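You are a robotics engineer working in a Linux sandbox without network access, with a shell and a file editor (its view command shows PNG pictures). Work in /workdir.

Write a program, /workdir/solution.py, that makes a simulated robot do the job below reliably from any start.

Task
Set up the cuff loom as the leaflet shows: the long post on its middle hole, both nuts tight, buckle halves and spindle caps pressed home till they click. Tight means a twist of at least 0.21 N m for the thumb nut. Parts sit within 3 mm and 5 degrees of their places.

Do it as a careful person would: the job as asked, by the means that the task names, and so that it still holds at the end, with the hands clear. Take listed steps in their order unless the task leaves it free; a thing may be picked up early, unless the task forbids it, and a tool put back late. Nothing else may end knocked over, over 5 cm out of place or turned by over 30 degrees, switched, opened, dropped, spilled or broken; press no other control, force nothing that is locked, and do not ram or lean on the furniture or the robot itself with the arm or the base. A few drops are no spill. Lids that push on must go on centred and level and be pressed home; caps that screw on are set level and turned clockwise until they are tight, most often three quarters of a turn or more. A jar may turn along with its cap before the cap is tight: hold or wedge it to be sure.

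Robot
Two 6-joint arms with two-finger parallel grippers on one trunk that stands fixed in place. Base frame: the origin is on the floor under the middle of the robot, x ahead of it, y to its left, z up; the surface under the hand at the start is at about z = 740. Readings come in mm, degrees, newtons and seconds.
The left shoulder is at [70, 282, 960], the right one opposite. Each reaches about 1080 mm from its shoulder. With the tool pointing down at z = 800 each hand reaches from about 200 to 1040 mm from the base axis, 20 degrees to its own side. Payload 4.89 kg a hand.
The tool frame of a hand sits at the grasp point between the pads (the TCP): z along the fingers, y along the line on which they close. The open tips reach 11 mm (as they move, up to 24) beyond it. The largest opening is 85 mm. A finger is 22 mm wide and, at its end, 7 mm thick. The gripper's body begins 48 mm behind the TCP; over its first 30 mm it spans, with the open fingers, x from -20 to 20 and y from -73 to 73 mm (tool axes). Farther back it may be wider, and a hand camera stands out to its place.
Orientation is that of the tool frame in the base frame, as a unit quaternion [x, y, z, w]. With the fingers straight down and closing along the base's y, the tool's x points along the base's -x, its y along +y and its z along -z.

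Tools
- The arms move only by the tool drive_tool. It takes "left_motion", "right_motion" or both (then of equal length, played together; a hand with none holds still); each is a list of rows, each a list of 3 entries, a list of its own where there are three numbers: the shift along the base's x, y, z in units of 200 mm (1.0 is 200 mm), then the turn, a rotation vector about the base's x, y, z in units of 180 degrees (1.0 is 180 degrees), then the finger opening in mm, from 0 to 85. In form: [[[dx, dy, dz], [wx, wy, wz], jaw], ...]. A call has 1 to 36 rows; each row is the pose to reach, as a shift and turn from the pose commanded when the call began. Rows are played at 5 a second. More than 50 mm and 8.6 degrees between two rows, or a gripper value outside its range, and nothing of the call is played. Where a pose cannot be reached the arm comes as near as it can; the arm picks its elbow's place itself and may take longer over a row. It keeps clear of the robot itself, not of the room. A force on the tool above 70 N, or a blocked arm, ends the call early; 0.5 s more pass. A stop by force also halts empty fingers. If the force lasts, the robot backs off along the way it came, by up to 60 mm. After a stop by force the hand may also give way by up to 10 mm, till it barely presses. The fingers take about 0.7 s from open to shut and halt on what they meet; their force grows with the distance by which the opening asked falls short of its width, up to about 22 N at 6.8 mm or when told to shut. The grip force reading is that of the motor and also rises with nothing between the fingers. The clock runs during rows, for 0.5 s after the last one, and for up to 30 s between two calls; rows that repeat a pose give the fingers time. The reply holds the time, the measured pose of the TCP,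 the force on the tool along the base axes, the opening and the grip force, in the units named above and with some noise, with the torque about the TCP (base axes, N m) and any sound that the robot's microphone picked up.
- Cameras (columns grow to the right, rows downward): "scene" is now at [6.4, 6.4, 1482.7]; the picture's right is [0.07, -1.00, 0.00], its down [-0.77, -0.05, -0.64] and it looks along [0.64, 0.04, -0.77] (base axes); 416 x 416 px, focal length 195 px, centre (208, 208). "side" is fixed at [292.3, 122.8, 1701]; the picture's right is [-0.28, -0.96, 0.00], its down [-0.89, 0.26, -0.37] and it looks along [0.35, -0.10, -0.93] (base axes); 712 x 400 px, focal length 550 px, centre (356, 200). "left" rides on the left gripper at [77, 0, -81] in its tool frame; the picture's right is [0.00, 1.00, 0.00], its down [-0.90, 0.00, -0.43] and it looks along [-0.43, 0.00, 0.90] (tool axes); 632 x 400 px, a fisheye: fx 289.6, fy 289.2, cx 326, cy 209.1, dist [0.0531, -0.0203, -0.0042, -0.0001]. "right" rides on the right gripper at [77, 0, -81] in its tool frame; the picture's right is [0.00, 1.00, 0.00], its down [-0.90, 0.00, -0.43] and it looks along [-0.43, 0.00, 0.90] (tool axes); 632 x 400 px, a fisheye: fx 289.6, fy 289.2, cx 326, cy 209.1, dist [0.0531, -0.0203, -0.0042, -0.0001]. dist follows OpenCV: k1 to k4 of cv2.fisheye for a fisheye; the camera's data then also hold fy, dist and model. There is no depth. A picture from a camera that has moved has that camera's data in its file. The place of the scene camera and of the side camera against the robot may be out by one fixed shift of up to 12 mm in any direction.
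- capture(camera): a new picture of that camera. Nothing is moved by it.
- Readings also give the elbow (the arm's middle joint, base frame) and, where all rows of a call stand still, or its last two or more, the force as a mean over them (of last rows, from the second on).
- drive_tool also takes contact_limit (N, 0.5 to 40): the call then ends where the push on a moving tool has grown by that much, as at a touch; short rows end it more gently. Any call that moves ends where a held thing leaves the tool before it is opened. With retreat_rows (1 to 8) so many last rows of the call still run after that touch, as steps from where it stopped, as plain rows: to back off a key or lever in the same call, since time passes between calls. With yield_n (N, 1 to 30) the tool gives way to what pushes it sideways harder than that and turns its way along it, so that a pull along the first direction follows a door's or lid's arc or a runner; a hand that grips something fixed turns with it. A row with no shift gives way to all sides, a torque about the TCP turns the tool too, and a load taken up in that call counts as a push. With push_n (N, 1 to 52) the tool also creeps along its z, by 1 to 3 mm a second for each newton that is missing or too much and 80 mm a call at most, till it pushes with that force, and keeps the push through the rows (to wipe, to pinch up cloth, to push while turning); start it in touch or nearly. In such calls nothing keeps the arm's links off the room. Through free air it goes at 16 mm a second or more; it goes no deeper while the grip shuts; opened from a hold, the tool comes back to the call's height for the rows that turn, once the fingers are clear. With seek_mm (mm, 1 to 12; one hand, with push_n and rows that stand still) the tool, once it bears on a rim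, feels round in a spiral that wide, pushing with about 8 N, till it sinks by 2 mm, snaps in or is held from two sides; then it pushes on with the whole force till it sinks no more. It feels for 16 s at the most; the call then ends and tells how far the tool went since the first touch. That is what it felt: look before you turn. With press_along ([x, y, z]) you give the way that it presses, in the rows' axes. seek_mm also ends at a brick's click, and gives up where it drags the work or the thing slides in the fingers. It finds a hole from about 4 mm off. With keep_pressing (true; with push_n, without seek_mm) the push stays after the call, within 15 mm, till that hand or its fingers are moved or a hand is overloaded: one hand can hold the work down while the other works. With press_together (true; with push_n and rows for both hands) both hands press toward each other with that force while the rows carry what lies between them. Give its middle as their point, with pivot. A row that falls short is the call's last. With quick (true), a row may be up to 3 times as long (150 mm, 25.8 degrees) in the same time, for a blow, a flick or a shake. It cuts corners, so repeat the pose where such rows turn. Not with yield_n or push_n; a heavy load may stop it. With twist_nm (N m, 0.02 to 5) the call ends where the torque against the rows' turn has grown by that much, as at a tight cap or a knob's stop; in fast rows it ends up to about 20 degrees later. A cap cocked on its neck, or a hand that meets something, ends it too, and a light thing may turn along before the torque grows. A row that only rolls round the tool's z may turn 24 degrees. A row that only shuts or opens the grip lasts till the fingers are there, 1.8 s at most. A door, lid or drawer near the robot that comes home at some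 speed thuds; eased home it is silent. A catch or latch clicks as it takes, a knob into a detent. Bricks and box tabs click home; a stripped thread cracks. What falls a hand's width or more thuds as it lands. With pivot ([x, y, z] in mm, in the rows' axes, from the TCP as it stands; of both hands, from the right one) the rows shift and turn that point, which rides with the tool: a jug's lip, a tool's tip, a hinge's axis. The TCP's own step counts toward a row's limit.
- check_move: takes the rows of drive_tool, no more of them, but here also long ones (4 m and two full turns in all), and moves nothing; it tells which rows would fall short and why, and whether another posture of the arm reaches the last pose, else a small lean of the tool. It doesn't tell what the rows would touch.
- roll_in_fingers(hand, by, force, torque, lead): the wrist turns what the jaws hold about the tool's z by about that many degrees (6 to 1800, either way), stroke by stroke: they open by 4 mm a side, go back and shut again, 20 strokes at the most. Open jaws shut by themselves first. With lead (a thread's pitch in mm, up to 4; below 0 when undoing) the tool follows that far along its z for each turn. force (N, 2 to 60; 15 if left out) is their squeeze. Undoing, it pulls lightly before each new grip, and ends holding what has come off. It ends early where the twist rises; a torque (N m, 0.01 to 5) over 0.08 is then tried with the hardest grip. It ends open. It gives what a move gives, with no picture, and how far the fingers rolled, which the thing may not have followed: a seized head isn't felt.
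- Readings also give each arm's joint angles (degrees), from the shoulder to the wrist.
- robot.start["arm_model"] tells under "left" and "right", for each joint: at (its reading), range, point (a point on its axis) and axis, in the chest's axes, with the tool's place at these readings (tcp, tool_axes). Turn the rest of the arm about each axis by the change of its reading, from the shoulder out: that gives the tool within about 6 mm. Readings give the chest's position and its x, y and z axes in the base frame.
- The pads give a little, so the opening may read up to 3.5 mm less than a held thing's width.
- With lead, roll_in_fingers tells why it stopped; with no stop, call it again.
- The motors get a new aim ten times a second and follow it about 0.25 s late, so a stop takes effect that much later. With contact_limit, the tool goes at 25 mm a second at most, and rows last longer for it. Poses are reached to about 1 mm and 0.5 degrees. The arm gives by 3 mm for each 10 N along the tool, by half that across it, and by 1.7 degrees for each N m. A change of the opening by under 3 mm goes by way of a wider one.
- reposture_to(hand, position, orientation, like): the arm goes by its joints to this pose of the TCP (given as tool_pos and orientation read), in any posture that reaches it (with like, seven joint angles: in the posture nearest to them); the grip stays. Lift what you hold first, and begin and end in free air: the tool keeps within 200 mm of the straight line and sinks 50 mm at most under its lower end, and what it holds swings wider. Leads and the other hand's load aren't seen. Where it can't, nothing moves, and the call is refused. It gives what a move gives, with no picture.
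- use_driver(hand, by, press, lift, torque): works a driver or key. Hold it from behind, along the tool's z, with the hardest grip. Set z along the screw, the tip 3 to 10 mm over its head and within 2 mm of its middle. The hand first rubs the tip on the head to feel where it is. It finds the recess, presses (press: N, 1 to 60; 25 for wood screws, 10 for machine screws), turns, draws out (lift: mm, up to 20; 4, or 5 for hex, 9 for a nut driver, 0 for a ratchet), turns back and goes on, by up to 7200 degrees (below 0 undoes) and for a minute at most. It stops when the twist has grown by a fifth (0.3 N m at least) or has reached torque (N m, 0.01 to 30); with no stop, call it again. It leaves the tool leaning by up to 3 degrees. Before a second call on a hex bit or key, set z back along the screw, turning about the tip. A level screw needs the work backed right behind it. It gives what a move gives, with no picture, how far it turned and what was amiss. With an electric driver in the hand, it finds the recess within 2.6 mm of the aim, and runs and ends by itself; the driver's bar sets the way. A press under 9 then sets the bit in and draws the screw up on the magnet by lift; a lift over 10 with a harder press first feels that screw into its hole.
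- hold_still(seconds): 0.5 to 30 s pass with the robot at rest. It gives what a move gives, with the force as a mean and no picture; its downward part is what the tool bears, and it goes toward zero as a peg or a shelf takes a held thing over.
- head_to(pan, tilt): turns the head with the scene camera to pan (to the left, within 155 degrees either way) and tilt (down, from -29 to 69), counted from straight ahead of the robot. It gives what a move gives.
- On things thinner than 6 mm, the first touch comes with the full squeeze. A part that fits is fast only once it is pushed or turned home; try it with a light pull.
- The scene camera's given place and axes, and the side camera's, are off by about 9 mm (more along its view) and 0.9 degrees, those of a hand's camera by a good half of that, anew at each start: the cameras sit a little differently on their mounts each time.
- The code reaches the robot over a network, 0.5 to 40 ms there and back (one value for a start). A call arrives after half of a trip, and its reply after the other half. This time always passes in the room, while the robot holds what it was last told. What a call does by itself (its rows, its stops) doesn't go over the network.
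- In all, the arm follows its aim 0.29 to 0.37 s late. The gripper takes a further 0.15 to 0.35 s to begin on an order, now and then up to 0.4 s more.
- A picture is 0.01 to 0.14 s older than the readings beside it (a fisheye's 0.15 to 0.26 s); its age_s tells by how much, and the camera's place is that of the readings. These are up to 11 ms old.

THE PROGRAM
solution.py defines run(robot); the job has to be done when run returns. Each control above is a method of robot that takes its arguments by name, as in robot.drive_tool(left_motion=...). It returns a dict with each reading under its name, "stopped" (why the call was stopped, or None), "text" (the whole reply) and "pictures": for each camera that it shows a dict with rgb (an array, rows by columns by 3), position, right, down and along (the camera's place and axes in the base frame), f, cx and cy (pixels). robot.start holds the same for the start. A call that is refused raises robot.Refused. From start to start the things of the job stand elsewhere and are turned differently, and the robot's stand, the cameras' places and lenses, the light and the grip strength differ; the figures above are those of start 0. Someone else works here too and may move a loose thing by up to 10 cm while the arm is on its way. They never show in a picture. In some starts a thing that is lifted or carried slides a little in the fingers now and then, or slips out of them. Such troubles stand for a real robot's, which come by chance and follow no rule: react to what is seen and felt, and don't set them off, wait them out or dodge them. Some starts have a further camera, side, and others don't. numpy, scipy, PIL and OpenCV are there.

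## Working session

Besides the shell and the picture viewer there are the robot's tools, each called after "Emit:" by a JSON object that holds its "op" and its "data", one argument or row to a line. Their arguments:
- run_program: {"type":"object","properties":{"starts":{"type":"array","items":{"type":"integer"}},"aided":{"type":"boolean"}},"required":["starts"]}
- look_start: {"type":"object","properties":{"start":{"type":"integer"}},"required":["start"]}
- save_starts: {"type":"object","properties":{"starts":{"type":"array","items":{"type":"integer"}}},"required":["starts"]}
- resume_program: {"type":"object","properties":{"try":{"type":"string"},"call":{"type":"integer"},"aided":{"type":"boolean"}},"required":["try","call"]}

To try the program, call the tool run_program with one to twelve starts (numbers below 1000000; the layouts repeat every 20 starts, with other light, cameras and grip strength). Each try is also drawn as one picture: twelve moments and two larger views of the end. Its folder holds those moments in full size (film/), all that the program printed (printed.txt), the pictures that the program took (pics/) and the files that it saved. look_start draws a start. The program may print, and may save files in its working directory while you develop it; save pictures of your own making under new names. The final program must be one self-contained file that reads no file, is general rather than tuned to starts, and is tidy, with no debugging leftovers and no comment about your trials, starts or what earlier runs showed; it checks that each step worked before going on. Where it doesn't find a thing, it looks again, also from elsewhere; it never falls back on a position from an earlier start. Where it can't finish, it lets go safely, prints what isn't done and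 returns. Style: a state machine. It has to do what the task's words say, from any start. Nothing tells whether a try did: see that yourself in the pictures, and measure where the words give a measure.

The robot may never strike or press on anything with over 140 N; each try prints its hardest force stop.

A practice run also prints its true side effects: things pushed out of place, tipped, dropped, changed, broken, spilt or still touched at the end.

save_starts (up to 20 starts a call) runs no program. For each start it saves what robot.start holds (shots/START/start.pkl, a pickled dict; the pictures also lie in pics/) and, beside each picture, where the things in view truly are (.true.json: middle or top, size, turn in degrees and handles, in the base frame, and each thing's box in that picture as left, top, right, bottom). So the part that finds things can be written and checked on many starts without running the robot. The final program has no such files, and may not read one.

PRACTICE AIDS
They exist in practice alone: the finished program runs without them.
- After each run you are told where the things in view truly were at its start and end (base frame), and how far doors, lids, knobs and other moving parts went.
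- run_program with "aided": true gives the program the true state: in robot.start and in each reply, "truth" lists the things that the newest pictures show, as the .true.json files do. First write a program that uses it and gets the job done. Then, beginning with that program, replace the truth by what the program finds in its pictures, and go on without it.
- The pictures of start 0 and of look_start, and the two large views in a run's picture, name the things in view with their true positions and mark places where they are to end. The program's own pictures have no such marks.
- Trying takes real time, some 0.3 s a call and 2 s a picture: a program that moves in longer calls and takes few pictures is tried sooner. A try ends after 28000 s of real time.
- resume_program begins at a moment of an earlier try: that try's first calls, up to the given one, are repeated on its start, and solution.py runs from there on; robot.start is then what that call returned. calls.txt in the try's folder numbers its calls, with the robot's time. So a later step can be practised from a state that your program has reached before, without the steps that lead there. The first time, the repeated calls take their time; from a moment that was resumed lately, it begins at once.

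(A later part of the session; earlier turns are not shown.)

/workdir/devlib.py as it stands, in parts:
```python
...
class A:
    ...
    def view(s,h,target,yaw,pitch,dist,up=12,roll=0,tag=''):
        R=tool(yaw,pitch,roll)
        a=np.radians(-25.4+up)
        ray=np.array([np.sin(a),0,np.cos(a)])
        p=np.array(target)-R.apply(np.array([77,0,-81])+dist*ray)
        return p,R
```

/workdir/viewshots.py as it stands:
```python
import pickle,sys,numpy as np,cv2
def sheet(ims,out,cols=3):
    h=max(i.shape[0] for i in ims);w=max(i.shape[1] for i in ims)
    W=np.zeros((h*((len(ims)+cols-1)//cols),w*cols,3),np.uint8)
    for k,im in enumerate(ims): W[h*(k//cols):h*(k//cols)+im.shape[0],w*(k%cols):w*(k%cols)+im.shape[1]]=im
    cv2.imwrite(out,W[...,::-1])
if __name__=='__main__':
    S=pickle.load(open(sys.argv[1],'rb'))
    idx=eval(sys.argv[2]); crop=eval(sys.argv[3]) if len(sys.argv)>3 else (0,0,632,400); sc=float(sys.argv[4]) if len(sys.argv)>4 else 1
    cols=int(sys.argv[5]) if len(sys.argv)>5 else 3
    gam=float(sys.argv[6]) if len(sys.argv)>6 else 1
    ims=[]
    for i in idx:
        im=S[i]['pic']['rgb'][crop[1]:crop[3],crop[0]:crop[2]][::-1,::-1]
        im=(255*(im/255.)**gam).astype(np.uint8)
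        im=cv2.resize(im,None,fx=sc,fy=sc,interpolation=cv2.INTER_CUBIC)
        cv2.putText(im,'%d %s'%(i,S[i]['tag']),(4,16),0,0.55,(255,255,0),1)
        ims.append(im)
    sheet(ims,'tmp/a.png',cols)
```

```bash
cd /workdir; cat > cal1.py <<'E'
import pickle,numpy as np
from scipy.spatial.transform import Rotation as Rot
np.set_printoptions(suppress=True,precision=3,linewidth=200)
S=pickle.load(open('runs/004_start0/shots.pkl','rb'))
a=np.radians(25.42)
M=np.array([[0,-np.cos(a),-np.sin(a)],[1,0,0],[0,-np.sin(a),np.cos(a)]])
for i,s in enumerate(S[:30]):
    p=s['pic'];R=np.array([p['right'],p['down'],p['along']]).T
    T=Rot.from_quat(s['read']['left_orientation']).as_matrix()
    T2=R@M.T
    print(i,T2.T@(p['position']-s['read']['left_tool_pos']),(p['position']-T2@[77.1,0,-81]-s['read']['left_tool_pos']),Rot.from_matrix(T2@T.T).as_rotvec(degrees=True),p['age_s'])
for k in range(20):
    s=pickle.load(open(f'shots/{k}/start.pkl','rb'))
    o=[]
    for h in('left','right'):
        p=s['pictures'][h];R=np.array([p['right'],p['down'],p['along']]).T
        T=np.array(s['arm_model'][h]['tool_axes']).T
        o+= [T.T@(p['position']-s[h+'_tool_pos']),Rot.from_matrix(T.T@R@M.T).as_rotvec(degrees=True)]
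    print(k,*o,p['f'],p['cx'],p['cy'],p['rgb'].shape,p['dist'][:2])
E
python3 cal1.py
```

```text
0 [ 77.045  -0.501 -80.65 ] [ 0.049 -0.504 -0.342] [-0.016  0.034  0.061] 0.174
1 [ 77.32    0.303 -80.674] [-0.371  0.075 -0.332] [-0.075  0.078  0.043] 0.187
2 [ 77.304   0.317 -80.79 ] [-0.306 -0.215 -0.198] [0.085 0.124 0.027] 0.166
3 [ 77.081  -0.27  -80.808] [-0.041 -0.266 -0.2  ] [-0.071  0.072  0.043] 0.165
4 [ 76.812  -0.311 -81.083] [ 0.004 -0.419  0.09 ] [-0.152  0.017  0.081] 0.187
5 [ 76.653  -0.406 -81.039] [-0.413 -0.448  0.041] [-0.186  0.11   0.032] 0.166
6 [ 76.117  -0.119 -80.836] [-0.769 -0.61  -0.156] [-0.128  0.185  0.014] 0.179
7 [ 77.155  -0.409 -80.782] [ 0.011 -0.415 -0.218] [-0.032  0.079  0.016] 0.194
8 [ 77.004  -0.876 -81.129] [ 0.085 -0.87  -0.177] [ 0.004  0.119 -0.037] 0.175
9 [ 77.23    0.296 -81.12 ] [-0.144  0.313  0.016] [-0.013  0.016  0.027] 0.188
10 [ 77.295  -0.237 -80.639] [-0.188 -0.234 -0.368] [-0.1    0.002 -0.019] 0.173
11 [ 77.295  -0.237 -80.639] [-0.188 -0.234 -0.368] [-0.1    0.002 -0.019] 0.187
12 [ 77.295  -0.237 -80.639] [-0.188 -0.223 -0.368] [-0.097  0.002 -0.018] 0.167
13 [ 77.295  -0.229 -80.639] [-0.188 -0.223 -0.368] [-0.097  0.002 -0.015] 0.18
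14 [ 77.295  -0.229 -80.639] [-0.188 -0.223 -0.368] [-0.097  0.002 -0.015] 0.193
15 [ 77.438  -0.153 -80.776] [-0.312 -0.267 -0.142] [ 0.007  0.065 -0.086] 0.181
16 [ 77.71   -0.299 -80.821] [-0.322 -0.423 -0.465] [-0.059 -0.     0.008] 0.193
17 [ 77.758  -0.394 -81.241] [-0.407 -0.558 -0.41 ] [-0.084  0.061  0.034] 0.173
18 [ 76.294  -0.929 -80.945] [-0.632 -1.033 -0.213] [-0.192  0.104  0.03 ] 0.166
19 [ 77.011  -0.368 -80.904] [-0.301 -0.249 -0.032] [-0.133  0.122  0.073] 0.168
20 [ 77.04   -0.19  -80.742] [-0.09  -0.299 -0.1  ] [-0.139  0.078  0.007] 0.182
21 [ 77.325  -0.603 -81.084] [-0.484 -0.433 -0.035] [-0.066 -0.056  0.072] 0.193
22 [ 77.776   0.326 -81.14 ] [-0.594 -0.451 -0.202] [-0.04   0.095  0.077] 0.168
23 [ 77.499   0.536 -81.153] [-0.366 -0.572 -0.063] [ 0.033  0.058 -0.052] 0.18
24 [ 77.458  -0.359 -80.83 ] [-0.311 -0.43  -0.088] [-0.102  0.029  0.06 ] 0.186
25 [ 77.316  -0.319 -80.904] [-0.081 -0.336 -0.185] [-0.113  0.039  0.01 ] 0.197
26 [ 77.698  -0.31  -81.099] [-0.389 -0.392 -0.398] [-0.052 -0.047  0.049] 0.167
27 [ 76.111  -0.45  -81.246] [-0.252 -1.081  0.054] [-0.136  0.129  0.027] 0.172
28 [ 77.068  -0.121 -80.921] [-0.11  -0.093 -0.048] [-0.169  0.141 -0.051] 0.182
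29 [ 77.539   0.745 -81.289] [-0.642 -0.636 -0.065] [-0.07   0.118  0.011] 0.171
0 [ 77.076  -0.417 -80.723] [ 0.079  0.041 -0.05 ] [ 76.992   0.308 -81.308] [ 0.08   0.052 -0.015] 289.6 326.0 209.1 (400, 632, 3) [ 0.053 -0.02 ]
1 [ 77.4     0.192 -80.7  ] [ 0.008 -0.1   -0.018] [ 76.384   0.608 -81.115] [ 0.009 -0.08  -0.013] 289.6 326.0 209.1 (400, 632, 3) [ 0.053 -0.02 ]
2 [ 76.416   0.09  -80.785] [ 0.035 -0.06  -0.101] [ 77.394  -0.174 -81.401] [ 0.036 -0.064 -0.085] 289.6 326.0 209.1 (400, 632, 3) [ 0.053 -0.02 ]
3 [ 77.284  -0.401 -80.515] [ 0.036 -0.037  0.048] [ 77.6     0.308 -81.3  ] [ 0.033 -0.035  0.046] 289.6 326.0 209.1 (400, 632, 3) [ 0.053 -0.02 ]
4 [ 77.1    -0.315 -80.7  ] [ 0.036 -0.092 -0.021] [ 77.1   0.4 -81.2] [ 0.035 -0.097 -0.01 ] 289.6 326.0 209.1 (400, 632, 3) [ 0.053 -0.02 ]
5 [ 76.584  -0.117 -80.215] [ 0.033  0.048 -0.036] [ 77.5  -0.5 -81.2] [ 0.063  0.041 -0.028] 289.6 326.0 209.1 (400, 632, 3) [ 0.053 -0.02 ]
6 [ 77.1     0.392 -80.6  ] [-0.046 -0.084  0.057] [ 76.1   0.  -80.7] [-0.04  -0.074  0.057] 289.6 326.0 209.1 (400, 632, 3) [ 0.053 -0.02 ]
7 [ 75.808   0.392 -79.092] [ 0.02  -0.054  0.009] [ 76.7  -0.8 -81.2] [ 0.022 -0.035  0.023] 289.6 326.0 209.1 (400, 632, 3) [ 0.053 -0.02 ]
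8 [ 77.308   0.1   -80.692] [-0.028 -0.016 -0.048] [ 76.4   0.6 -81.3] [-0.03  -0.015 -0.016] 289.6 326.0 209.1 (400, 632, 3) [ 0.053 -0.02 ]
9 [ 76.5     0.292 -80.7  ] [-0.005 -0.079  0.061] [ 76.8  -0.3 -81.3] [-0.006 -0.066  0.041] 289.6 326.0 209.1 (400, 632, 3) [ 0.053 -0.02 ]
10 [ 76.8     0.584 -81.   ] [-0.007 -0.002  0.027] [ 76.268  -0.484 -81.331] [-0.005  0.     0.015] 289.6 326.0 209.1 (400, 632, 3) [ 0.053 -0.02 ]
11 [ 76.384   0.076 -80.615] [ 0.026 -0.106 -0.165] [ 77.1  -0.4 -81.1] [ 0.046 -0.11  -0.161] 289.6 326.0 209.1 (400, 632, 3) [ 0.053 -0.02 ]
12 [ 77.492   0.223 -80.508] [ 0.032 -0.04   0.04 ] [ 76.592   0.222 -81.408] [ 0.031 -0.061  0.035] 289.6 326.0 209.1 (400, 632, 3) [ 0.053 -0.02 ]
13 [ 76.184  -0.309 -80.515] [-0.113 -0.073  0.035] [ 77.392  -0.5   -81.008] [-0.115 -0.073  0.04 ] 289.6 326.0 209.1 (400, 632, 3) [ 0.053 -0.02 ]
14 [ 77.076  -0.409 -80.623] [-0.005 -0.111 -0.028] [ 77.4     0.508 -81.1  ] [ 0.001 -0.092 -0.049] 289.6 326.0 209.1 (400, 632, 3) [ 0.053 -0.02 ]
15 [ 77.5   0.1 -80.6] [ 0.099 -0.187  0.053] [ 76.5   0.6 -81. ] [ 0.091 -0.187  0.063] 289.6 326.0 209.1 (400, 632, 3) [ 0.053 -0.02 ]
16 [ 77.5  -0.1 -80.7] [ 0.006 -0.1    0.04 ] [ 76.376   0.116 -80.923] [-0.004 -0.082  0.022] 289.6 326.0 209.1 (400, 632, 3) [ 0.053 -0.02 ]
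17 [ 76.7     0.415 -80.6  ] [-0.    -0.143  0.018] [ 76.727  -0.75  -81.268] [-0.016 -0.153  0.004] 289.6 326.0 209.1 (400, 632, 3) [ 0.053 -0.02 ]
18 [ 76.884  -0.178 -81.015] [ 0.076 -0.098 -0.061] [ 77.392   0.023 -81.308] [ 0.066 -0.086 -0.056] 289.6 326.0 209.1 (400, 632, 3) [ 0.053 -0.02 ]
19 [ 77.408   0.323 -81.092] [-0.021 -0.003  0.01 ] [ 76.3     0.131 -81.2  ] [-0.02  -0.02   0.018] 289.6 326.0 209.1 (400, 632, 3) [ 0.053 -0.02 ]
```

```bash
cd /workdir; python3 viewshots.py runs/004_start0/shots.pkl "[10,11,12,13,14]" "(40,240,610,400)" 2.0 1 0.5
```

```text
(no output)
```

View /workdir/tmp/a.png

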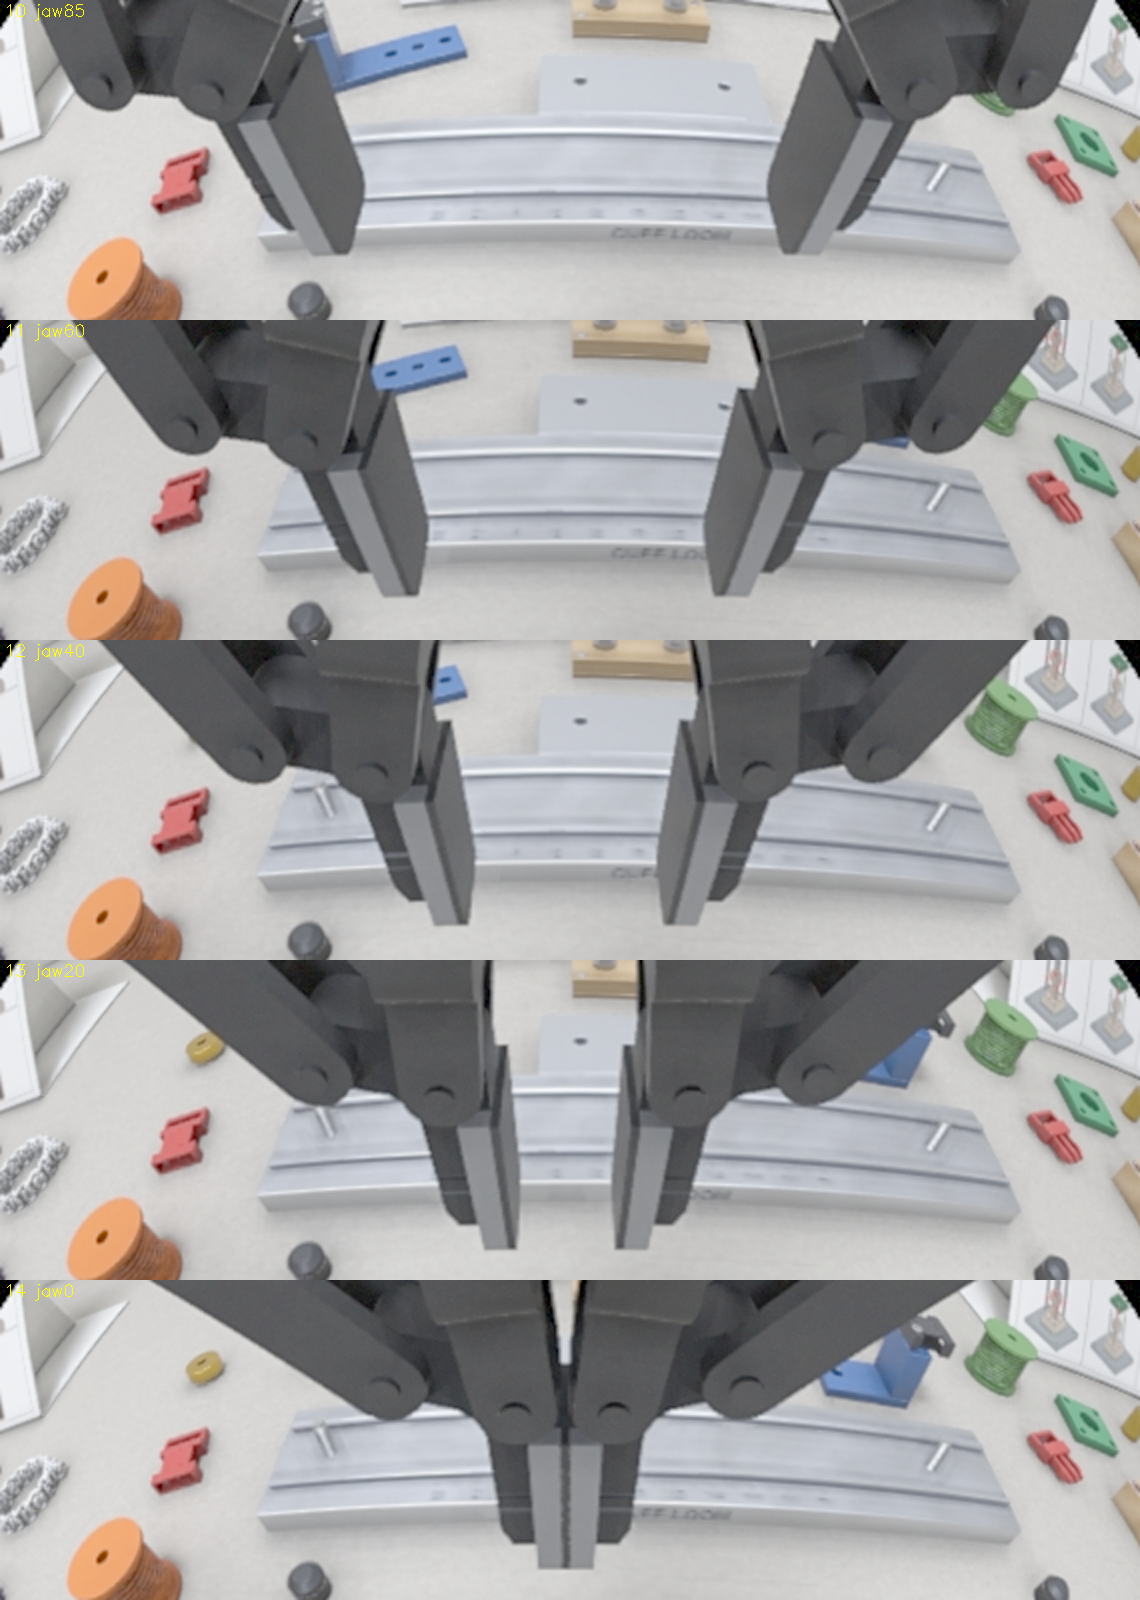

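```bash
mkdir -p /workdir/src; cd /workdir; cat > src/a_head.py <<'E'
"""Sets up the cuff loom: posts, thumb nuts, buckle halves, spindles, bobbins and caps.

Things are found by colour in the hand cameras' pictures and measured by fitting the edges of
their shapes. A state machine takes the leaflet's steps in order, checks each and repeats what
didn't work. Lengths are in mm, angles in degrees, forces in N.
"""
import cv2
import numpy as np
from scipy.spatial.transform import Rotation

E
cat > src/b_geom.py <<'E'

# ----------------------------------------------------------------------------- poses

UP = np.array([0.0, 0.0, 1.0])


def unit(v):
    v = np.asarray(v, float)
    return v / np.maximum(np.linalg.norm(v, axis=-1, keepdims=True), 1e-12)


def wrap(angle, period=360.0):
    return (angle + period / 2) % period - period / 2


def turn(vector):
    """Rotation matrix of a rotation vector in degrees."""
    return Rotation.from_rotvec(np.asarray(vector, float), degrees=True).as_matrix()


def turn_vector(matrix):
    return Rotation.from_matrix(matrix).as_rotvec(degrees=True)


def heading(vector):
    return float(np.degrees(np.arctan2(vector[1], vector[0])))


class Pose:
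    """A rigid frame: rotation R and origin p."""

    def __init__(self, R=None, p=(0, 0, 0)):
        self.R = np.eye(3) if R is None else np.array(R, float)
        self.p = np.array(p, float)

    @staticmethod
    def flat(x, y, z, yaw=0.0):
        return Pose(turn([0, 0, yaw]), (x, y, z))

    def __matmul__(self, other):
        return Pose(self.R @ other.R, self.R @ other.p + self.p)

    def __call__(self, points):
        return np.asarray(points, float) @ self.R.T + self.p

    def inv(self):
        return Pose(self.R.T, -self.R.T @ self.p)

    def shifted(self, shift):
        return Pose(self.R, self.p + shift)

    @property
    def yaw(self):
        return heading(self.R[:, 0])

    @property
    def tilt(self):
        return float(np.degrees(np.arccos(np.clip(self.R[2, 2], -1, 1))))

E
cat > src/c_shape.py <<'E'

# ----------------------------------------------------------------------------- shapes

# For each material, the mix of red, green and blue in which it stands out from grey things.
CONTRAST = {
    "red": (1.0, -0.5, -0.5), "blue": (-0.9, 0.0, 0.9), "brass": (0.5, 0.5, -1.0),
    "orange": (0.9, 0.0, -0.9), "green": (-0.3, 1.0, -0.7), "wood": (1.0, 0.0, -1.0),
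    "black": (-0.33, -0.33, -0.33), "metal": (0.0, 0.0, 0.0),
}
MATERIALS = list(CONTRAST)
MIX = np.array([CONTRAST[m] for m in MATERIALS] + [(0.0, 0.0, 0.0)])
METAL = MATERIALS.index("metal")


def circle(x, y, z, radius, sides=24):
    a = np.arange(sides) * 2 * np.pi / sides
    return np.c_[x + radius * np.cos(a), y + radius * np.sin(a), np.full(sides, z)]


class Shape:
    """A thing made of convex solids, with points along its edges and the faces beside them."""

    def __init__(self, spacing=2.0):
        self.spacing = spacing
        self.solids = []
        self.samples = []

    def solid(self, lower, upper, material, smooth=False, edges=True):
        """The convex solid between two rings of corners."""
        lower, upper = np.array(lower, float), np.array(upper, float)
        middle = (lower.mean(0) + upper.mean(0)) / 2
        lower_next, upper_next = np.roll(lower, -1, 0), np.roll(upper, -1, 0)
        normals = [np.cross(upper_next - lower, upper - lower_next)]
        for ring in (lower, upper):
            normals.append(np.cross(ring - ring[0], np.roll(ring, -1, 0) - ring[0]).sum(0)[None])
        normals = unit(np.vstack(normals))
        anchors = np.vstack([lower, lower[:1], upper[:1]])
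        normals *= np.sign(((anchors - middle) * normals).sum(1))[:, None]
        self.solids.append((normals, (normals * anchors).sum(1), MATERIALS.index(material),
                            lower, upper))
        for i in range(len(lower) if edges else 0):
            self.edge(lower[i], lower_next[i], normals[i], normals[-2], material)
            self.edge(upper[i], upper_next[i], normals[i], normals[-1], material)
            self.edge(lower[i], upper[i], normals[i], normals[(i - 1) % len(lower)], material, smooth)
        return self

    def edge(self, a, b, face, other_face, material, smooth=False, hole=False):
        count = max(1, int(np.linalg.norm(b - a) / self.spacing + 0.123))
        for t in (np.arange(count) + 0.5) / count:
            self.samples.append([*(a + t * (b - a)), *unit(b - a), *face, *other_face,
                                 MATERIALS.index(material), smooth, hole])

    def box(self, x0, x1, y0, y1, z0, z1, material, edges=True):
        corners = [(x0, y0), (x1, y0), (x1, y1), (x0, y1)]
        return self.solid([(*c, z0) for c in corners], [(*c, z1) for c in corners], material,
                          edges=edges)

    def wedge(self, back, front, material):
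        """A taper along x between two rectangles, each (x, y0, y1, z0, z1)."""
        rings = [[(x, y0, z0), (x, y1, z0), (x, y1, z1), (x, y0, z1)]
                 for x, y0, y1, z0, z1 in (back, front)]
        return self.solid(*rings, material)

    def round(self, x, y, z0, z1, radius, material, top_radius=None, sides=24, edges=True):
        grow = 2 / (1 + np.cos(np.pi / sides))
        return self.solid(circle(x, y, z0, radius * grow, sides),
                          circle(x, y, z1, (top_radius or radius) * grow, sides),
                          material, smooth=True, edges=edges)

    def hole(self, x, y, z, radius, material, facing=1.0):
        """The rim of a hole in a level face."""
        rim = circle(x, y, z, radius * 1.009, 24)
        for a, b in zip(rim, np.roll(rim, -1, 0)):
            self.edge(a, b, facing * UP, unit(np.array([x, y, z]) - (a + b) / 2), material, hole=True)
        return self

    def done(self):
        table = np.array(self.samples, float).reshape(-1, 15)
        self.points, self.tangents = table[:, 0:3], table[:, 3:6]
        self.faces = table[:, 6:12].reshape(-1, 2, 3)
        self.material = table[:, 12].astype(int)
        self.smooth, self.is_hole = table[:, 13] > 0, table[:, 14] > 0
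        self.corners = np.vstack([np.vstack(s[3:5]) for s in self.solids])
        self.middle = (self.corners.min(0) + self.corners.max(0)) / 2
        self.radius = np.linalg.norm(self.corners - self.middle, axis=1).max()
        return self

    def cast(self, origin, rays):
        """How far each ray goes till it meets the shape, and the material there (-1: none)."""
        depth, material = np.full(len(rays), np.inf), np.full(len(rays), -1)
        to_middle = self.middle - origin
        near = np.flatnonzero(to_middle @ to_middle - (rays @ to_middle) ** 2 <= self.radius ** 2)
        for normals, offsets, kind, _, _ in self.solids if len(near) else ():
            slope = rays[near] @ normals.T
            slope[np.abs(slope) < 1e-9] = 1e-9
            t = (offsets - normals @ origin) / slope
            enter = np.where(slope < 0, t, -np.inf).max(1)
            leave = np.where(slope > 0, t, np.inf).min(1)
            hit = (enter < leave) & (enter > 0) & (enter < depth[near])
            depth[near[hit]], material[near[hit]] = enter[hit], kind
        return depth, material

E
cat > src/d_view.py <<'E'

# ----------------------------------------------------------------------------- pictures

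MOUNT = Pose(turn([0, -25.42, 0]) @ turn([0, 0, 90]), (77.0, 0.0, -81.0))


def tip_reach(opening):
    """How far the finger tips stand beyond the TCP."""
    return float(np.sqrt(57.49 ** 2 - (opening / 2 - 5.7) ** 2) - 33.0)


def gripper_shape(opening):
    """Rough bodies of both fingers in the tool frame, to know what they hide."""
    shape, tip = Shape(), tip_reach(opening)
    for side in (1, -1):
        def part(half, inner, outer, z0, z1):
            shape.box(-half, half, side * (opening / 2 + inner), side * (opening / 2 + outer),
                      tip + z0, tip + z1, "black", edges=False)
        part(11.8, -0.6, 8.5, -38, 0.8)
        part(9.0, 7.0, 14.5, -45, -2)
        part(20.5, 0.0, 16.0, -80, -37)
        part(15.0, 12.0, 34.0, -80, -43)
        part(15.0, 30.0, 60.0, -90, -50)
    return shape.done()


class View:
    """One picture of a hand camera. `error` is that camera's mounting error, a shared Pose."""

    def __init__(self, picture, opening, error):
        self.rgb = np.asarray(picture["rgb"])
        axes = np.array([picture["right"], picture["down"], picture["along"]], float).T
        self.given = Pose(Rotation.from_matrix(axes).as_matrix(), picture["position"])
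        self.tool = self.given @ MOUNT.inv()
        self.error, self.opening = error, opening
        self.focal = np.array([picture["f"], picture.get("fy", picture["f"])], float)
        self.centre = np.array([picture["cx"], picture["cy"]], float)
        self.dist = np.array(picture["dist"], float)
        self.gripper = gripper_shape(opening)
        self.colour = self.balanced()

    def balanced(self):
        """The picture scaled so that the grey of the table has no tint."""
        image = self.rgb.astype(np.float32)
        pixels = image[::4, ::4].reshape(-1, 3)
        light = pixels.mean(1)
        grey = pixels[(light > 70) & (light < 235) & (np.ptp(pixels, axis=1) < 0.25 * light)]
        if len(grey) < 100:
            return image
        tint = np.median(grey / grey.mean(1, keepdims=True), axis=0)
        return image * (160.0 / np.median(grey.mean(1)) / tint).astype(np.float32)

    @property
    def camera(self):
        return self.given @ self.error

    def bend(self, angle):
        square = angle * angle
        k = self.dist
        return 1 + square * (k[0] + square * (k[1] + square * (k[2] + square * k[3])))

    def pixels(self, local):
        """Pixels of points given in the camera's frame."""
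        across = np.maximum(np.hypot(local[..., 0], local[..., 1]), 1e-9)
        angle = np.minimum(np.arctan2(across, local[..., 2]), 1.5)
        scale = angle * self.bend(angle) / across
        return local[..., :2] * scale[..., None] * self.focal + self.centre

    def project(self, points):
        return self.pixels(self.camera.inv()(points))

    def rays(self, pixels):
        """Directions in the base frame along which pixels look."""
        flat = (np.asarray(pixels, float) - self.centre) / self.focal
        across = np.maximum(np.linalg.norm(flat, axis=-1), 1e-9)
        angle = across
        for _ in range(5):
            angle = across / self.bend(angle)
        local = np.concatenate([flat * (np.sin(angle) / across)[..., None],
                                np.cos(angle)[..., None]], -1)
        return local @ self.camera.R.T

    def on_level(self, pixels, z):
        rays, origin = self.rays(pixels), self.camera.p
        return origin + rays * ((z - origin[2]) / np.minimum(rays[..., 2], -1e-3))[..., None]

    def inside(self, pixels, margin=4):
        rows, columns = self.rgb.shape[:2]
        return ((pixels[..., 0] > margin) & (pixels[..., 0] < columns - 1 - margin)
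                & (pixels[..., 1] > margin) & (pixels[..., 1] < rows - 1 - margin)
                & (np.linalg.norm((pixels - self.centre) / self.focal, axis=-1) < 1.04))

    def sample(self, pixels):
        pixels = pixels.astype(np.float32)
        return cv2.remap(self.colour, pixels[..., 0], pixels[..., 1], cv2.INTER_CUBIC,
                         borderMode=cv2.BORDER_REPLICATE)

    def cast(self, shape, pose, rays):
        return shape.cast(pose.inv()(self.camera.p), rays @ pose.R)

    def hidden(self, rays, depth, others=()):
        """Whether the fingers or other things stand before what lies so far along the rays."""
        covered = np.zeros(len(rays), bool)
        for shape, pose in ((self.gripper, self.tool), *others):
            covered |= self.cast(shape, pose, rays)[0] < depth
        return covered


# ----------------------------------------------------------------------------- edge fitting

class Edges:
    """The edges of a shape that a view should show, and where the picture has them."""

    def __init__(self, view, shape, pose, reach, others=(), fingers=True):
        self.view = view
        points = pose(shape.points)
        pixels = view.project(points)
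        eye = pose.inv()(view.camera.p)
        distance = np.linalg.norm(shape.points - eye, axis=1)
        rays = (shape.points - eye) / distance[:, None]
        facing = np.einsum("nfk,nk->nf", shape.faces, rays) < 0
        outline = facing[:, 0] != facing[:, 1]
        crease = facing.all(1) & ~shape.smooth & (shape.material == METAL)
        keep = np.where(shape.is_hole, facing[:, 0], outline | crease) & view.inside(pixels)
        index = np.flatnonzero(keep)
        index = index[shape.cast(eye, rays[index])[0] > distance[index] - 0.25]

        along = view.project(pose(shape.points[index] + 0.1 * shape.tangents[index])) - pixels[index]
        normal = unit(along)[:, ::-1] * (1, -1)
        outward = view.project(pose(shape.points[index] + 0.1 * shape.faces[index].sum(1)))
        normal *= np.where(((outward - pixels[index]) * normal).sum(1) < 0, -1, 1)[:, None]
        sides = [view.rays(pixels[index] + step * normal) for step in (-1.5, 2.0)]
        inner, outer = (view.cast(shape, pose, side)[1] for side in sides)
        own, is_hole = shape.material[index], shape.is_hole[index]
        plain = is_hole | ((own == METAL) & ((outer == METAL) | (outer < 0)))
        keep = (plain | ((inner == own) & (outer != own))) & (np.linalg.norm(along, axis=1) > 0.03)
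        for side in sides if fingers else ():
            keep &= ~view.hidden(side, distance[index] + 30 * (side is sides[1]), others)

        self.index, self.normal = index[keep], normal[keep]
        self.points = shape.points[self.index]
        self.expected = len(self.index)
        self.search(pixels[self.index], (MIX[own] - MIX[outer])[keep], plain[keep], reach)

    def search(self, pixels, mix, plain, reach):
        """Looks across each edge for the steepest change of the right kind."""
        self.found, self.weight = pixels, np.zeros(len(pixels))
        if not len(pixels):
            return
        steps = np.arange(-np.ceil(reach) - 1.5, np.ceil(reach) + 1.6, 0.5)
        line = pixels[:, None] + steps[None, :, None] * self.normal[:, None]
        beside = 0.8 * self.normal[:, None, ::-1] * (1, -1)
        profile = sum(self.view.sample(line + k * beside) for k in (-1, 0, 1)) / 3
        change = (profile[:, :-4] + profile[:, 1:-3] - profile[:, 3:-1] - profile[:, 4:]) / 2
        steep = np.where(plain[:, None], np.linalg.norm(change, axis=2) / 1.7,
                         np.einsum("nsc,nc->ns", change, mix))
        steps = steps[2:-2]
        peak = (steep[:, 1:-1] >= steep[:, :-2]) & (steep[:, 1:-1] > steep[:, 2:])
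        merit = peak * np.maximum(steep[:, 1:-1], 0) * np.exp(-(steps[1:-1] / reach) ** 2)
        best, rows = merit.argmax(1) + 1, np.arange(len(pixels))
        before, top, after = (steep[rows, best + k] for k in (-1, 0, 1))
        offset = steps[best] + 0.25 * (before - after) / np.minimum(before - 2 * top + after, -1e-6)
        good = (merit.max(1) > 0) & (top > 4)
        self.found = pixels + np.where(good, offset, 0)[:, None] * self.normal
        self.weight = np.where(good, np.minimum(top / 20, 1), 0)

    def misses(self, points):
        """Distances in pixels between the found edges and these points in the camera's frame."""
        return ((self.view.pixels(points) - self.found) * self.normal).sum(1)

E
cat > build.py <<'E'
import glob,sys
def text(upto=None):
    fs=sorted(glob.glob('/workdir/src/*.py'))
    if upto: fs=[f for f in fs if f.split('/')[-1][0]<=upto]
    return '\n\n\n'.join(open(f).read().strip('\n') for f in fs).replace('Rotation\n\n\n#','Rotation\n\n\n#')+'\n'
if __name__=='__main__':
    open('/workdir/core.py','w').write(text())
    if len(sys.argv)>1: open('/workdir/solution.py','w').write(text())
E
python3 build.py
cat > measure.py <<'E'
from core import *
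import pickle,sys,time
from viewshots import sheet
np.set_printoptions(suppress=True,precision=2,linewidth=200)
S=pickle.load(open('runs/004_start0/shots.pkl','rb'))
ERR=Pose()
V=[View(s['pic'],s['read']['left_width'],ERR) for s in S]
def bed(d):
    s=Shape(4.0)
    s.box(-d['L'],d['L'],-d['W'],d['W'],0,d['H'],'metal')
    s.box(-d['tl'],d['tl'],d['W'],d['tw'],0,d['th'],'metal')
    for k in(1,-1):
        s.box(-d['rl'],d['rl'],k*d['r0'],k*d['r1'],d['H'],d['rh'],'metal')
        s.hole(k*d['hu'],d['hv'],d['th'],d['hr'],'metal')
    s.spacing=1.5
    s.round(-d['sl'],0,d['H'],d['sh'],d['sr'],'metal',sides=16);s.round(d['s2'],0,d['H'],d['sh'],d['sr'],'metal',sides=16)
    return s.done()
def post(d,kind):
    s=Shape(1.5);w=d['w']
    s.box(-d['foot'],d['t'],-w,w,0,d['ft'],'blue').box(-d['t'],d['t'],-w,w,d['ft'],d['h'],'blue')
    if kind=='long':
        for k in(-1,0,1): s.hole(-d['hole']+k*d['pitch'],0,d['ft'],d['hr'],'blue')
        s.box(d['b0'],d['b1'],-d['bw'],d['bw'],d['h'],d['top'],'black')
        prongs(s,d,d['b1'],(d['h']+d['top'])/2,'black')
    else:
        s.hole(-d['hole'],0,d['ft'],d['hr'],'blue')
        sock(s,d,d['b1'],d['h'],d['top'],'black')
    return s.done()
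def prongs(s,d,x,z,m):
    s.box(x,x+d['c1'],-d['cw'],d['cw'],z-d['ph'],z+d['ph'],m)
    s.wedge((x+d['c1'],-d['cw'],d['cw'],z-d['ph'],z+d['ph']),(x+d['c2'],-d['ctw'],d['ctw'],z-d['pt'],z+d['pt']),m)
    for k in(1,-1):
        s.box(x,x+d['p1'],k*d['pi'],k*d['po'],z-d['ph'],z+d['ph'],m)
        s.box(x+d['p1'],x+d['p2'],k*d['pi'],k*d['pb'],z-d['ph'],z+d['ph'],m)
        s.wedge((x+d['p2'],k*d['pi'],k*d['pb'],z-d['ph'],z+d['ph']),(x+d['p3'],k*d['ti'],k*d['to'],z-d['pt'],z+d['pt']),m)
def sock(s,d,x,z0,z1,m):
    w=d['bw']
    s.box(x-d['s1'],x,-w,w,z0,z1,m).box(x-d['s3'],x-d['s2'],-w,w,z0,z1,m)
    s.box(x-d['s2'],x-d['s1'],-d['sw'],d['sw'],z1-2,z1-d['sd'],m).box(x-d['s2'],x-d['s1'],-d['sw'],d['sw'],z0+d['sd'],z0+2,m)
def loop(s,d,x):
    z0,z1=6.5-d['lh'],6.5+d['lh']
    s.box(-d['l2'],-d['l1'],-d['lw'],d['lw'],z0,z1,'red')
    for k in(1,-1): s.box(-d['l1'],x,k*d['li'],k*d['lw'],z0,z1,'red')
def tongue(d):
    s=Shape(1.5);s.box(-d['b'],0,-d['bw'],d['bw'],0,d['top'],'red');prongs(s,d,0,d['top']/2,'red');loop(s,d,-d['b']);return s.done()
def socket(d):
    s=Shape(1.5);sock(s,d,0,0,d['top'],'red');loop(s,d,-d['s3']);return s.done()
def nut(d):
    s=Shape(1.5);s.solid(circle(0,0,d['z0'],d['r'],12),circle(0,0,d['z1'],d['r'],12),'brass').hole(0,0,d['z1'],d['hr'],'brass');s.round(0,0,0,d['z0'],d['br'],'brass');return s.done()
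def cap(d):
    return Shape(1.5).round(0,0,0,d['z0'],d['r'],'black').round(0,0,d['z0'],d['z1'],d['r'],'black',d['r1']).done()
def bobbin(d):
    return Shape(2).round(0,0,0,d['f'],d['r'],'orange',sides=48).round(0,0,d['h']-d['f'],d['h'],d['r'],'orange',sides=48).round(0,0,d['f'],d['h']-d['f'],d['rw'],'orange').hole(0,0,d['h'],d['hr'],'orange').done()
def block(d):
    s=Shape(1.5).box(-d['a'],d['a'],-d['b'],d['b'],0,d['h'],'wood')
    for k in(1,-1): s.round(k*d['u'],0,d['c0'],d['c1'],d['cr'],'metal').round(k*d['u'],0,d['c1'],d['top'],d['r'],'metal',sides=16)
    return s.done()
def pads(d,w):
    s=Shape(1.5);tip=tip_reach(w)+d['tip']
    for k in(1,-1): s.box(-d['x'],d['x'],k*(w/2+d['in']),k*(w/2+d['out']),tip-37.5,tip,'black').box(-d['fx'],d['fx'],k*(w/2+d['out']),k*(w/2+d['fo']),tip-45,tip-d['fz'],'black',edges=False)
    return s.done()
PR=dict(c1=24,c2=28,cw=2.5,ctw=1.5,ph=3.5,pt=2,p1=15,p2=19,p3=27,pi=10,po=13,pb=15.5,ti=8.5,to=11)
SK=dict(s1=9,s2=26,s3=31,sw=12,sd=0.4)
LP=dict(lh=4.5,l1=19,l2=22,lw=16,li=13)
O=dict(
 bed=[bed,dict(L=220,W=45,H=16,tl=65,tw=103,th=16,rl=216,r0=20.5,r1=24.5,rh=20,hu=43,hv=75,hr=4.3,sl=185,s2=180,sh=42,sr=4),[575,50,-90],list(range(10))+list(range(39,47))+[51,52,53,54,57,10]],
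 long=[lambda d:post(d,'long'),dict(w=20,foot=94,t=9,ft=6,h=48,hole=62,pitch=20,hr=4.6,b0=-8,b1=10,bw=17,top=61,**PR),[692.5,269.4,109],list(range(15,24))],
 short=[lambda d:post(d,'short'),dict(w=20,foot=55,t=9,ft=6,h=48,hole=43,hr=4.6,b1=24,bw=17,top=61,**SK),[667.5,-125.5,-92],list(range(54,62))],
 socket=[socket,dict(bw=17,top=13,**SK,**{**LP,'l1':42,'l2':46}),[574.4,352.6,-169],list(range(24,30))],
 tongue=[tongue,dict(b=10,bw=17,top=13,**PR,**LP),[623.8,-268,-160],list(range(62,67))],
 nut=[nut,dict(z0=3,z1=15,r=15,hr=4,br=8),[698,382,90],[30,31,32,15,16]],
 cap=[cap,dict(z0=13,z1=18,r=10,r1=6),[491,232,0],[33,34,35,36]],
 bobbin=[bobbin,dict(f=3,r=26,h=44,rw=21,hr=4.7),[492,344,0],[36,37,38,0,5]],
 block=[block,dict(a=48,b=19,h=16,u=26,c0=18,c1=21,cr=9,top=79,r=4),[748,50,-90],[47,48,49,50,44]],
)
state=dict(err=np.zeros(6),z=740.,O={k:(v[1],np.array(v[2],float)) for k,v in O.items()})
def load():
    global state
    try:
        st=pickle.load(open('tmp/state.pkl','rb'))
        for k in state['O']:
            if k in st['O']: state['O'][k]=({**state['O'][k][0],**st['O'][k][0]},st['O'][k][1])
        state['err']=st['err'];state['z']=st['z']
    except FileNotFoundError: pass
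    seterr(state['err'])
def seterr(e): ERR.R=turn(e[3:]);ERR.p=e[:3].copy()
def P(k,q=None,z=None):
    q=state['O'][k][1] if q is None else q
    return Pose.flat(q[0],q[1],state['z'] if z is None else z,q[2])
def overlay(v,shape,pose,sc=3,pad=15,E=None,gam=0.7):
    E=E or Edges(v,shape,pose,2)
    uv=v.project(pose(E.points))
    if not len(uv): return np.zeros((10,10,3),np.uint8)
    lo=np.maximum(uv.min(0)-pad,0).astype(int);hi=(uv.max(0)+pad).astype(int)
    sc=min(sc,560/(hi-lo).max())
    im=cv2.resize((255*(v.rgb[lo[1]:hi[1],lo[0]:hi[0]]/255)**gam).astype(np.uint8),None,fx=sc,fy=sc,interpolation=cv2.INTER_CUBIC)
    for a,b,w in zip(uv,E.found,E.weight):
        cv2.circle(im,tuple((((a-lo+.5)*sc-.5)*16).astype(int)),14,(0,255,0),-1,cv2.LINE_AA,4)
    return im
def fit(keys,reach,shape=True,cam=False,fixed=(),sig=2.0,z=False):
    cols=[];blocks=[]
    if cam: cols+=[('err',i) for i in range(6)]
    if z: cols.append(('z',0))
    for k in keys:
        cols+=[(k,i) for i in range(3)]
        if shape: cols+=[(k,n) for n in state['O'][k][0] if (k,n) not in fixed]
    ix={c:i for i,c in enumerate(cols)};J=[];r=[];W=[];tag=[]
    for k in keys:
        d,q=state['O'][k];sh=O[k][0](d);pose=P(k)
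        alt={n:O[k][0]({**d,n:d[n]+1e-3}) for n in d if (k,n) in ix}
        for i in O[k][3]:
            v=V[i];E=Edges(v,sh,pose,reach)
            if not E.expected: continue
            f=lambda pts,ps=pose,er=ERR:E.misses(((v.given@er).inv()@ps)(pts))
            r0=f(E.points);j=np.zeros((len(r0),len(cols)))
            for a in range(3): j[:,ix[k,a]]=(f(E.points,P(k,q+1e-3*np.eye(3)[a]))-r0)*1e3
            if z: j[:,ix['z',0]]=(f(E.points,P(k,q,state['z']+1e-3))-r0)*1e3
            for n,s2 in alt.items():
                if len(s2.points)==len(sh.points): j[:,ix[k,n]]=(f(s2.points[E.index])-r0)*1e3
            for a in range(6 if cam else 0):
                e=state['err']+1e-3*np.eye(6)[a];j[:,a]=(f(E.points,pose,Pose(turn(e[3:]),e[:3]))-r0)*1e3
            J.append(j);r.append(r0);W.append(E.weight);tag+=[(k,i)]*len(r0)
    J=np.vstack(J);r=np.hstack(r);W=np.hstack(W);x=np.zeros(len(cols))
    for _ in range(8):
        w=W/(1+((r+J@x)/(reach/4))**2)
        x=-np.linalg.solve((J.T*w)@J+np.eye(len(x))/sig**2*5,(J.T*w)@r)
    for c,dx in zip(cols,x):
        if c[0]=='err': state['err'][c[1]]+=dx
        elif c[0]=='z': state['z']+=dx
        elif isinstance(c[1],int): state['O'][c[0]][1][c[1]]+=dx
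        else: state['O'][c[0]][0][c[1]]+=dx
    seterr(state['err'])
    e=(r+J@x)[W>0.3];return np.median(abs(e)),len(e)
def report():
    print('err',state['err'],'z',state['z'])
    for k,(d,q) in state['O'].items(): print(k,q,{n:round(float(v),2) for n,v in d.items()})
def save(): pickle.dump(state,open('tmp/state.pkl','wb'))
def draw(items,cols=4):
    sheet([overlay(V[i],O[k][0](state['O'][k][0]),P(k)) for k,i in items],'tmp/a.png',cols)
E
cat > m1.py <<'E'
from measure import *
state['err']=np.array([-0.36,-2.36,3.6,.17,.08,0]);seterr(state['err'])
draw([('bed',0),('bed',39),('bed',43),('bed',51),('long',15),('long',17),('short',54),('short',56),('socket',24),('tongue',62),('nut',31),('block',48)])
E
python3 m1.py
```

```text
(no output)
```

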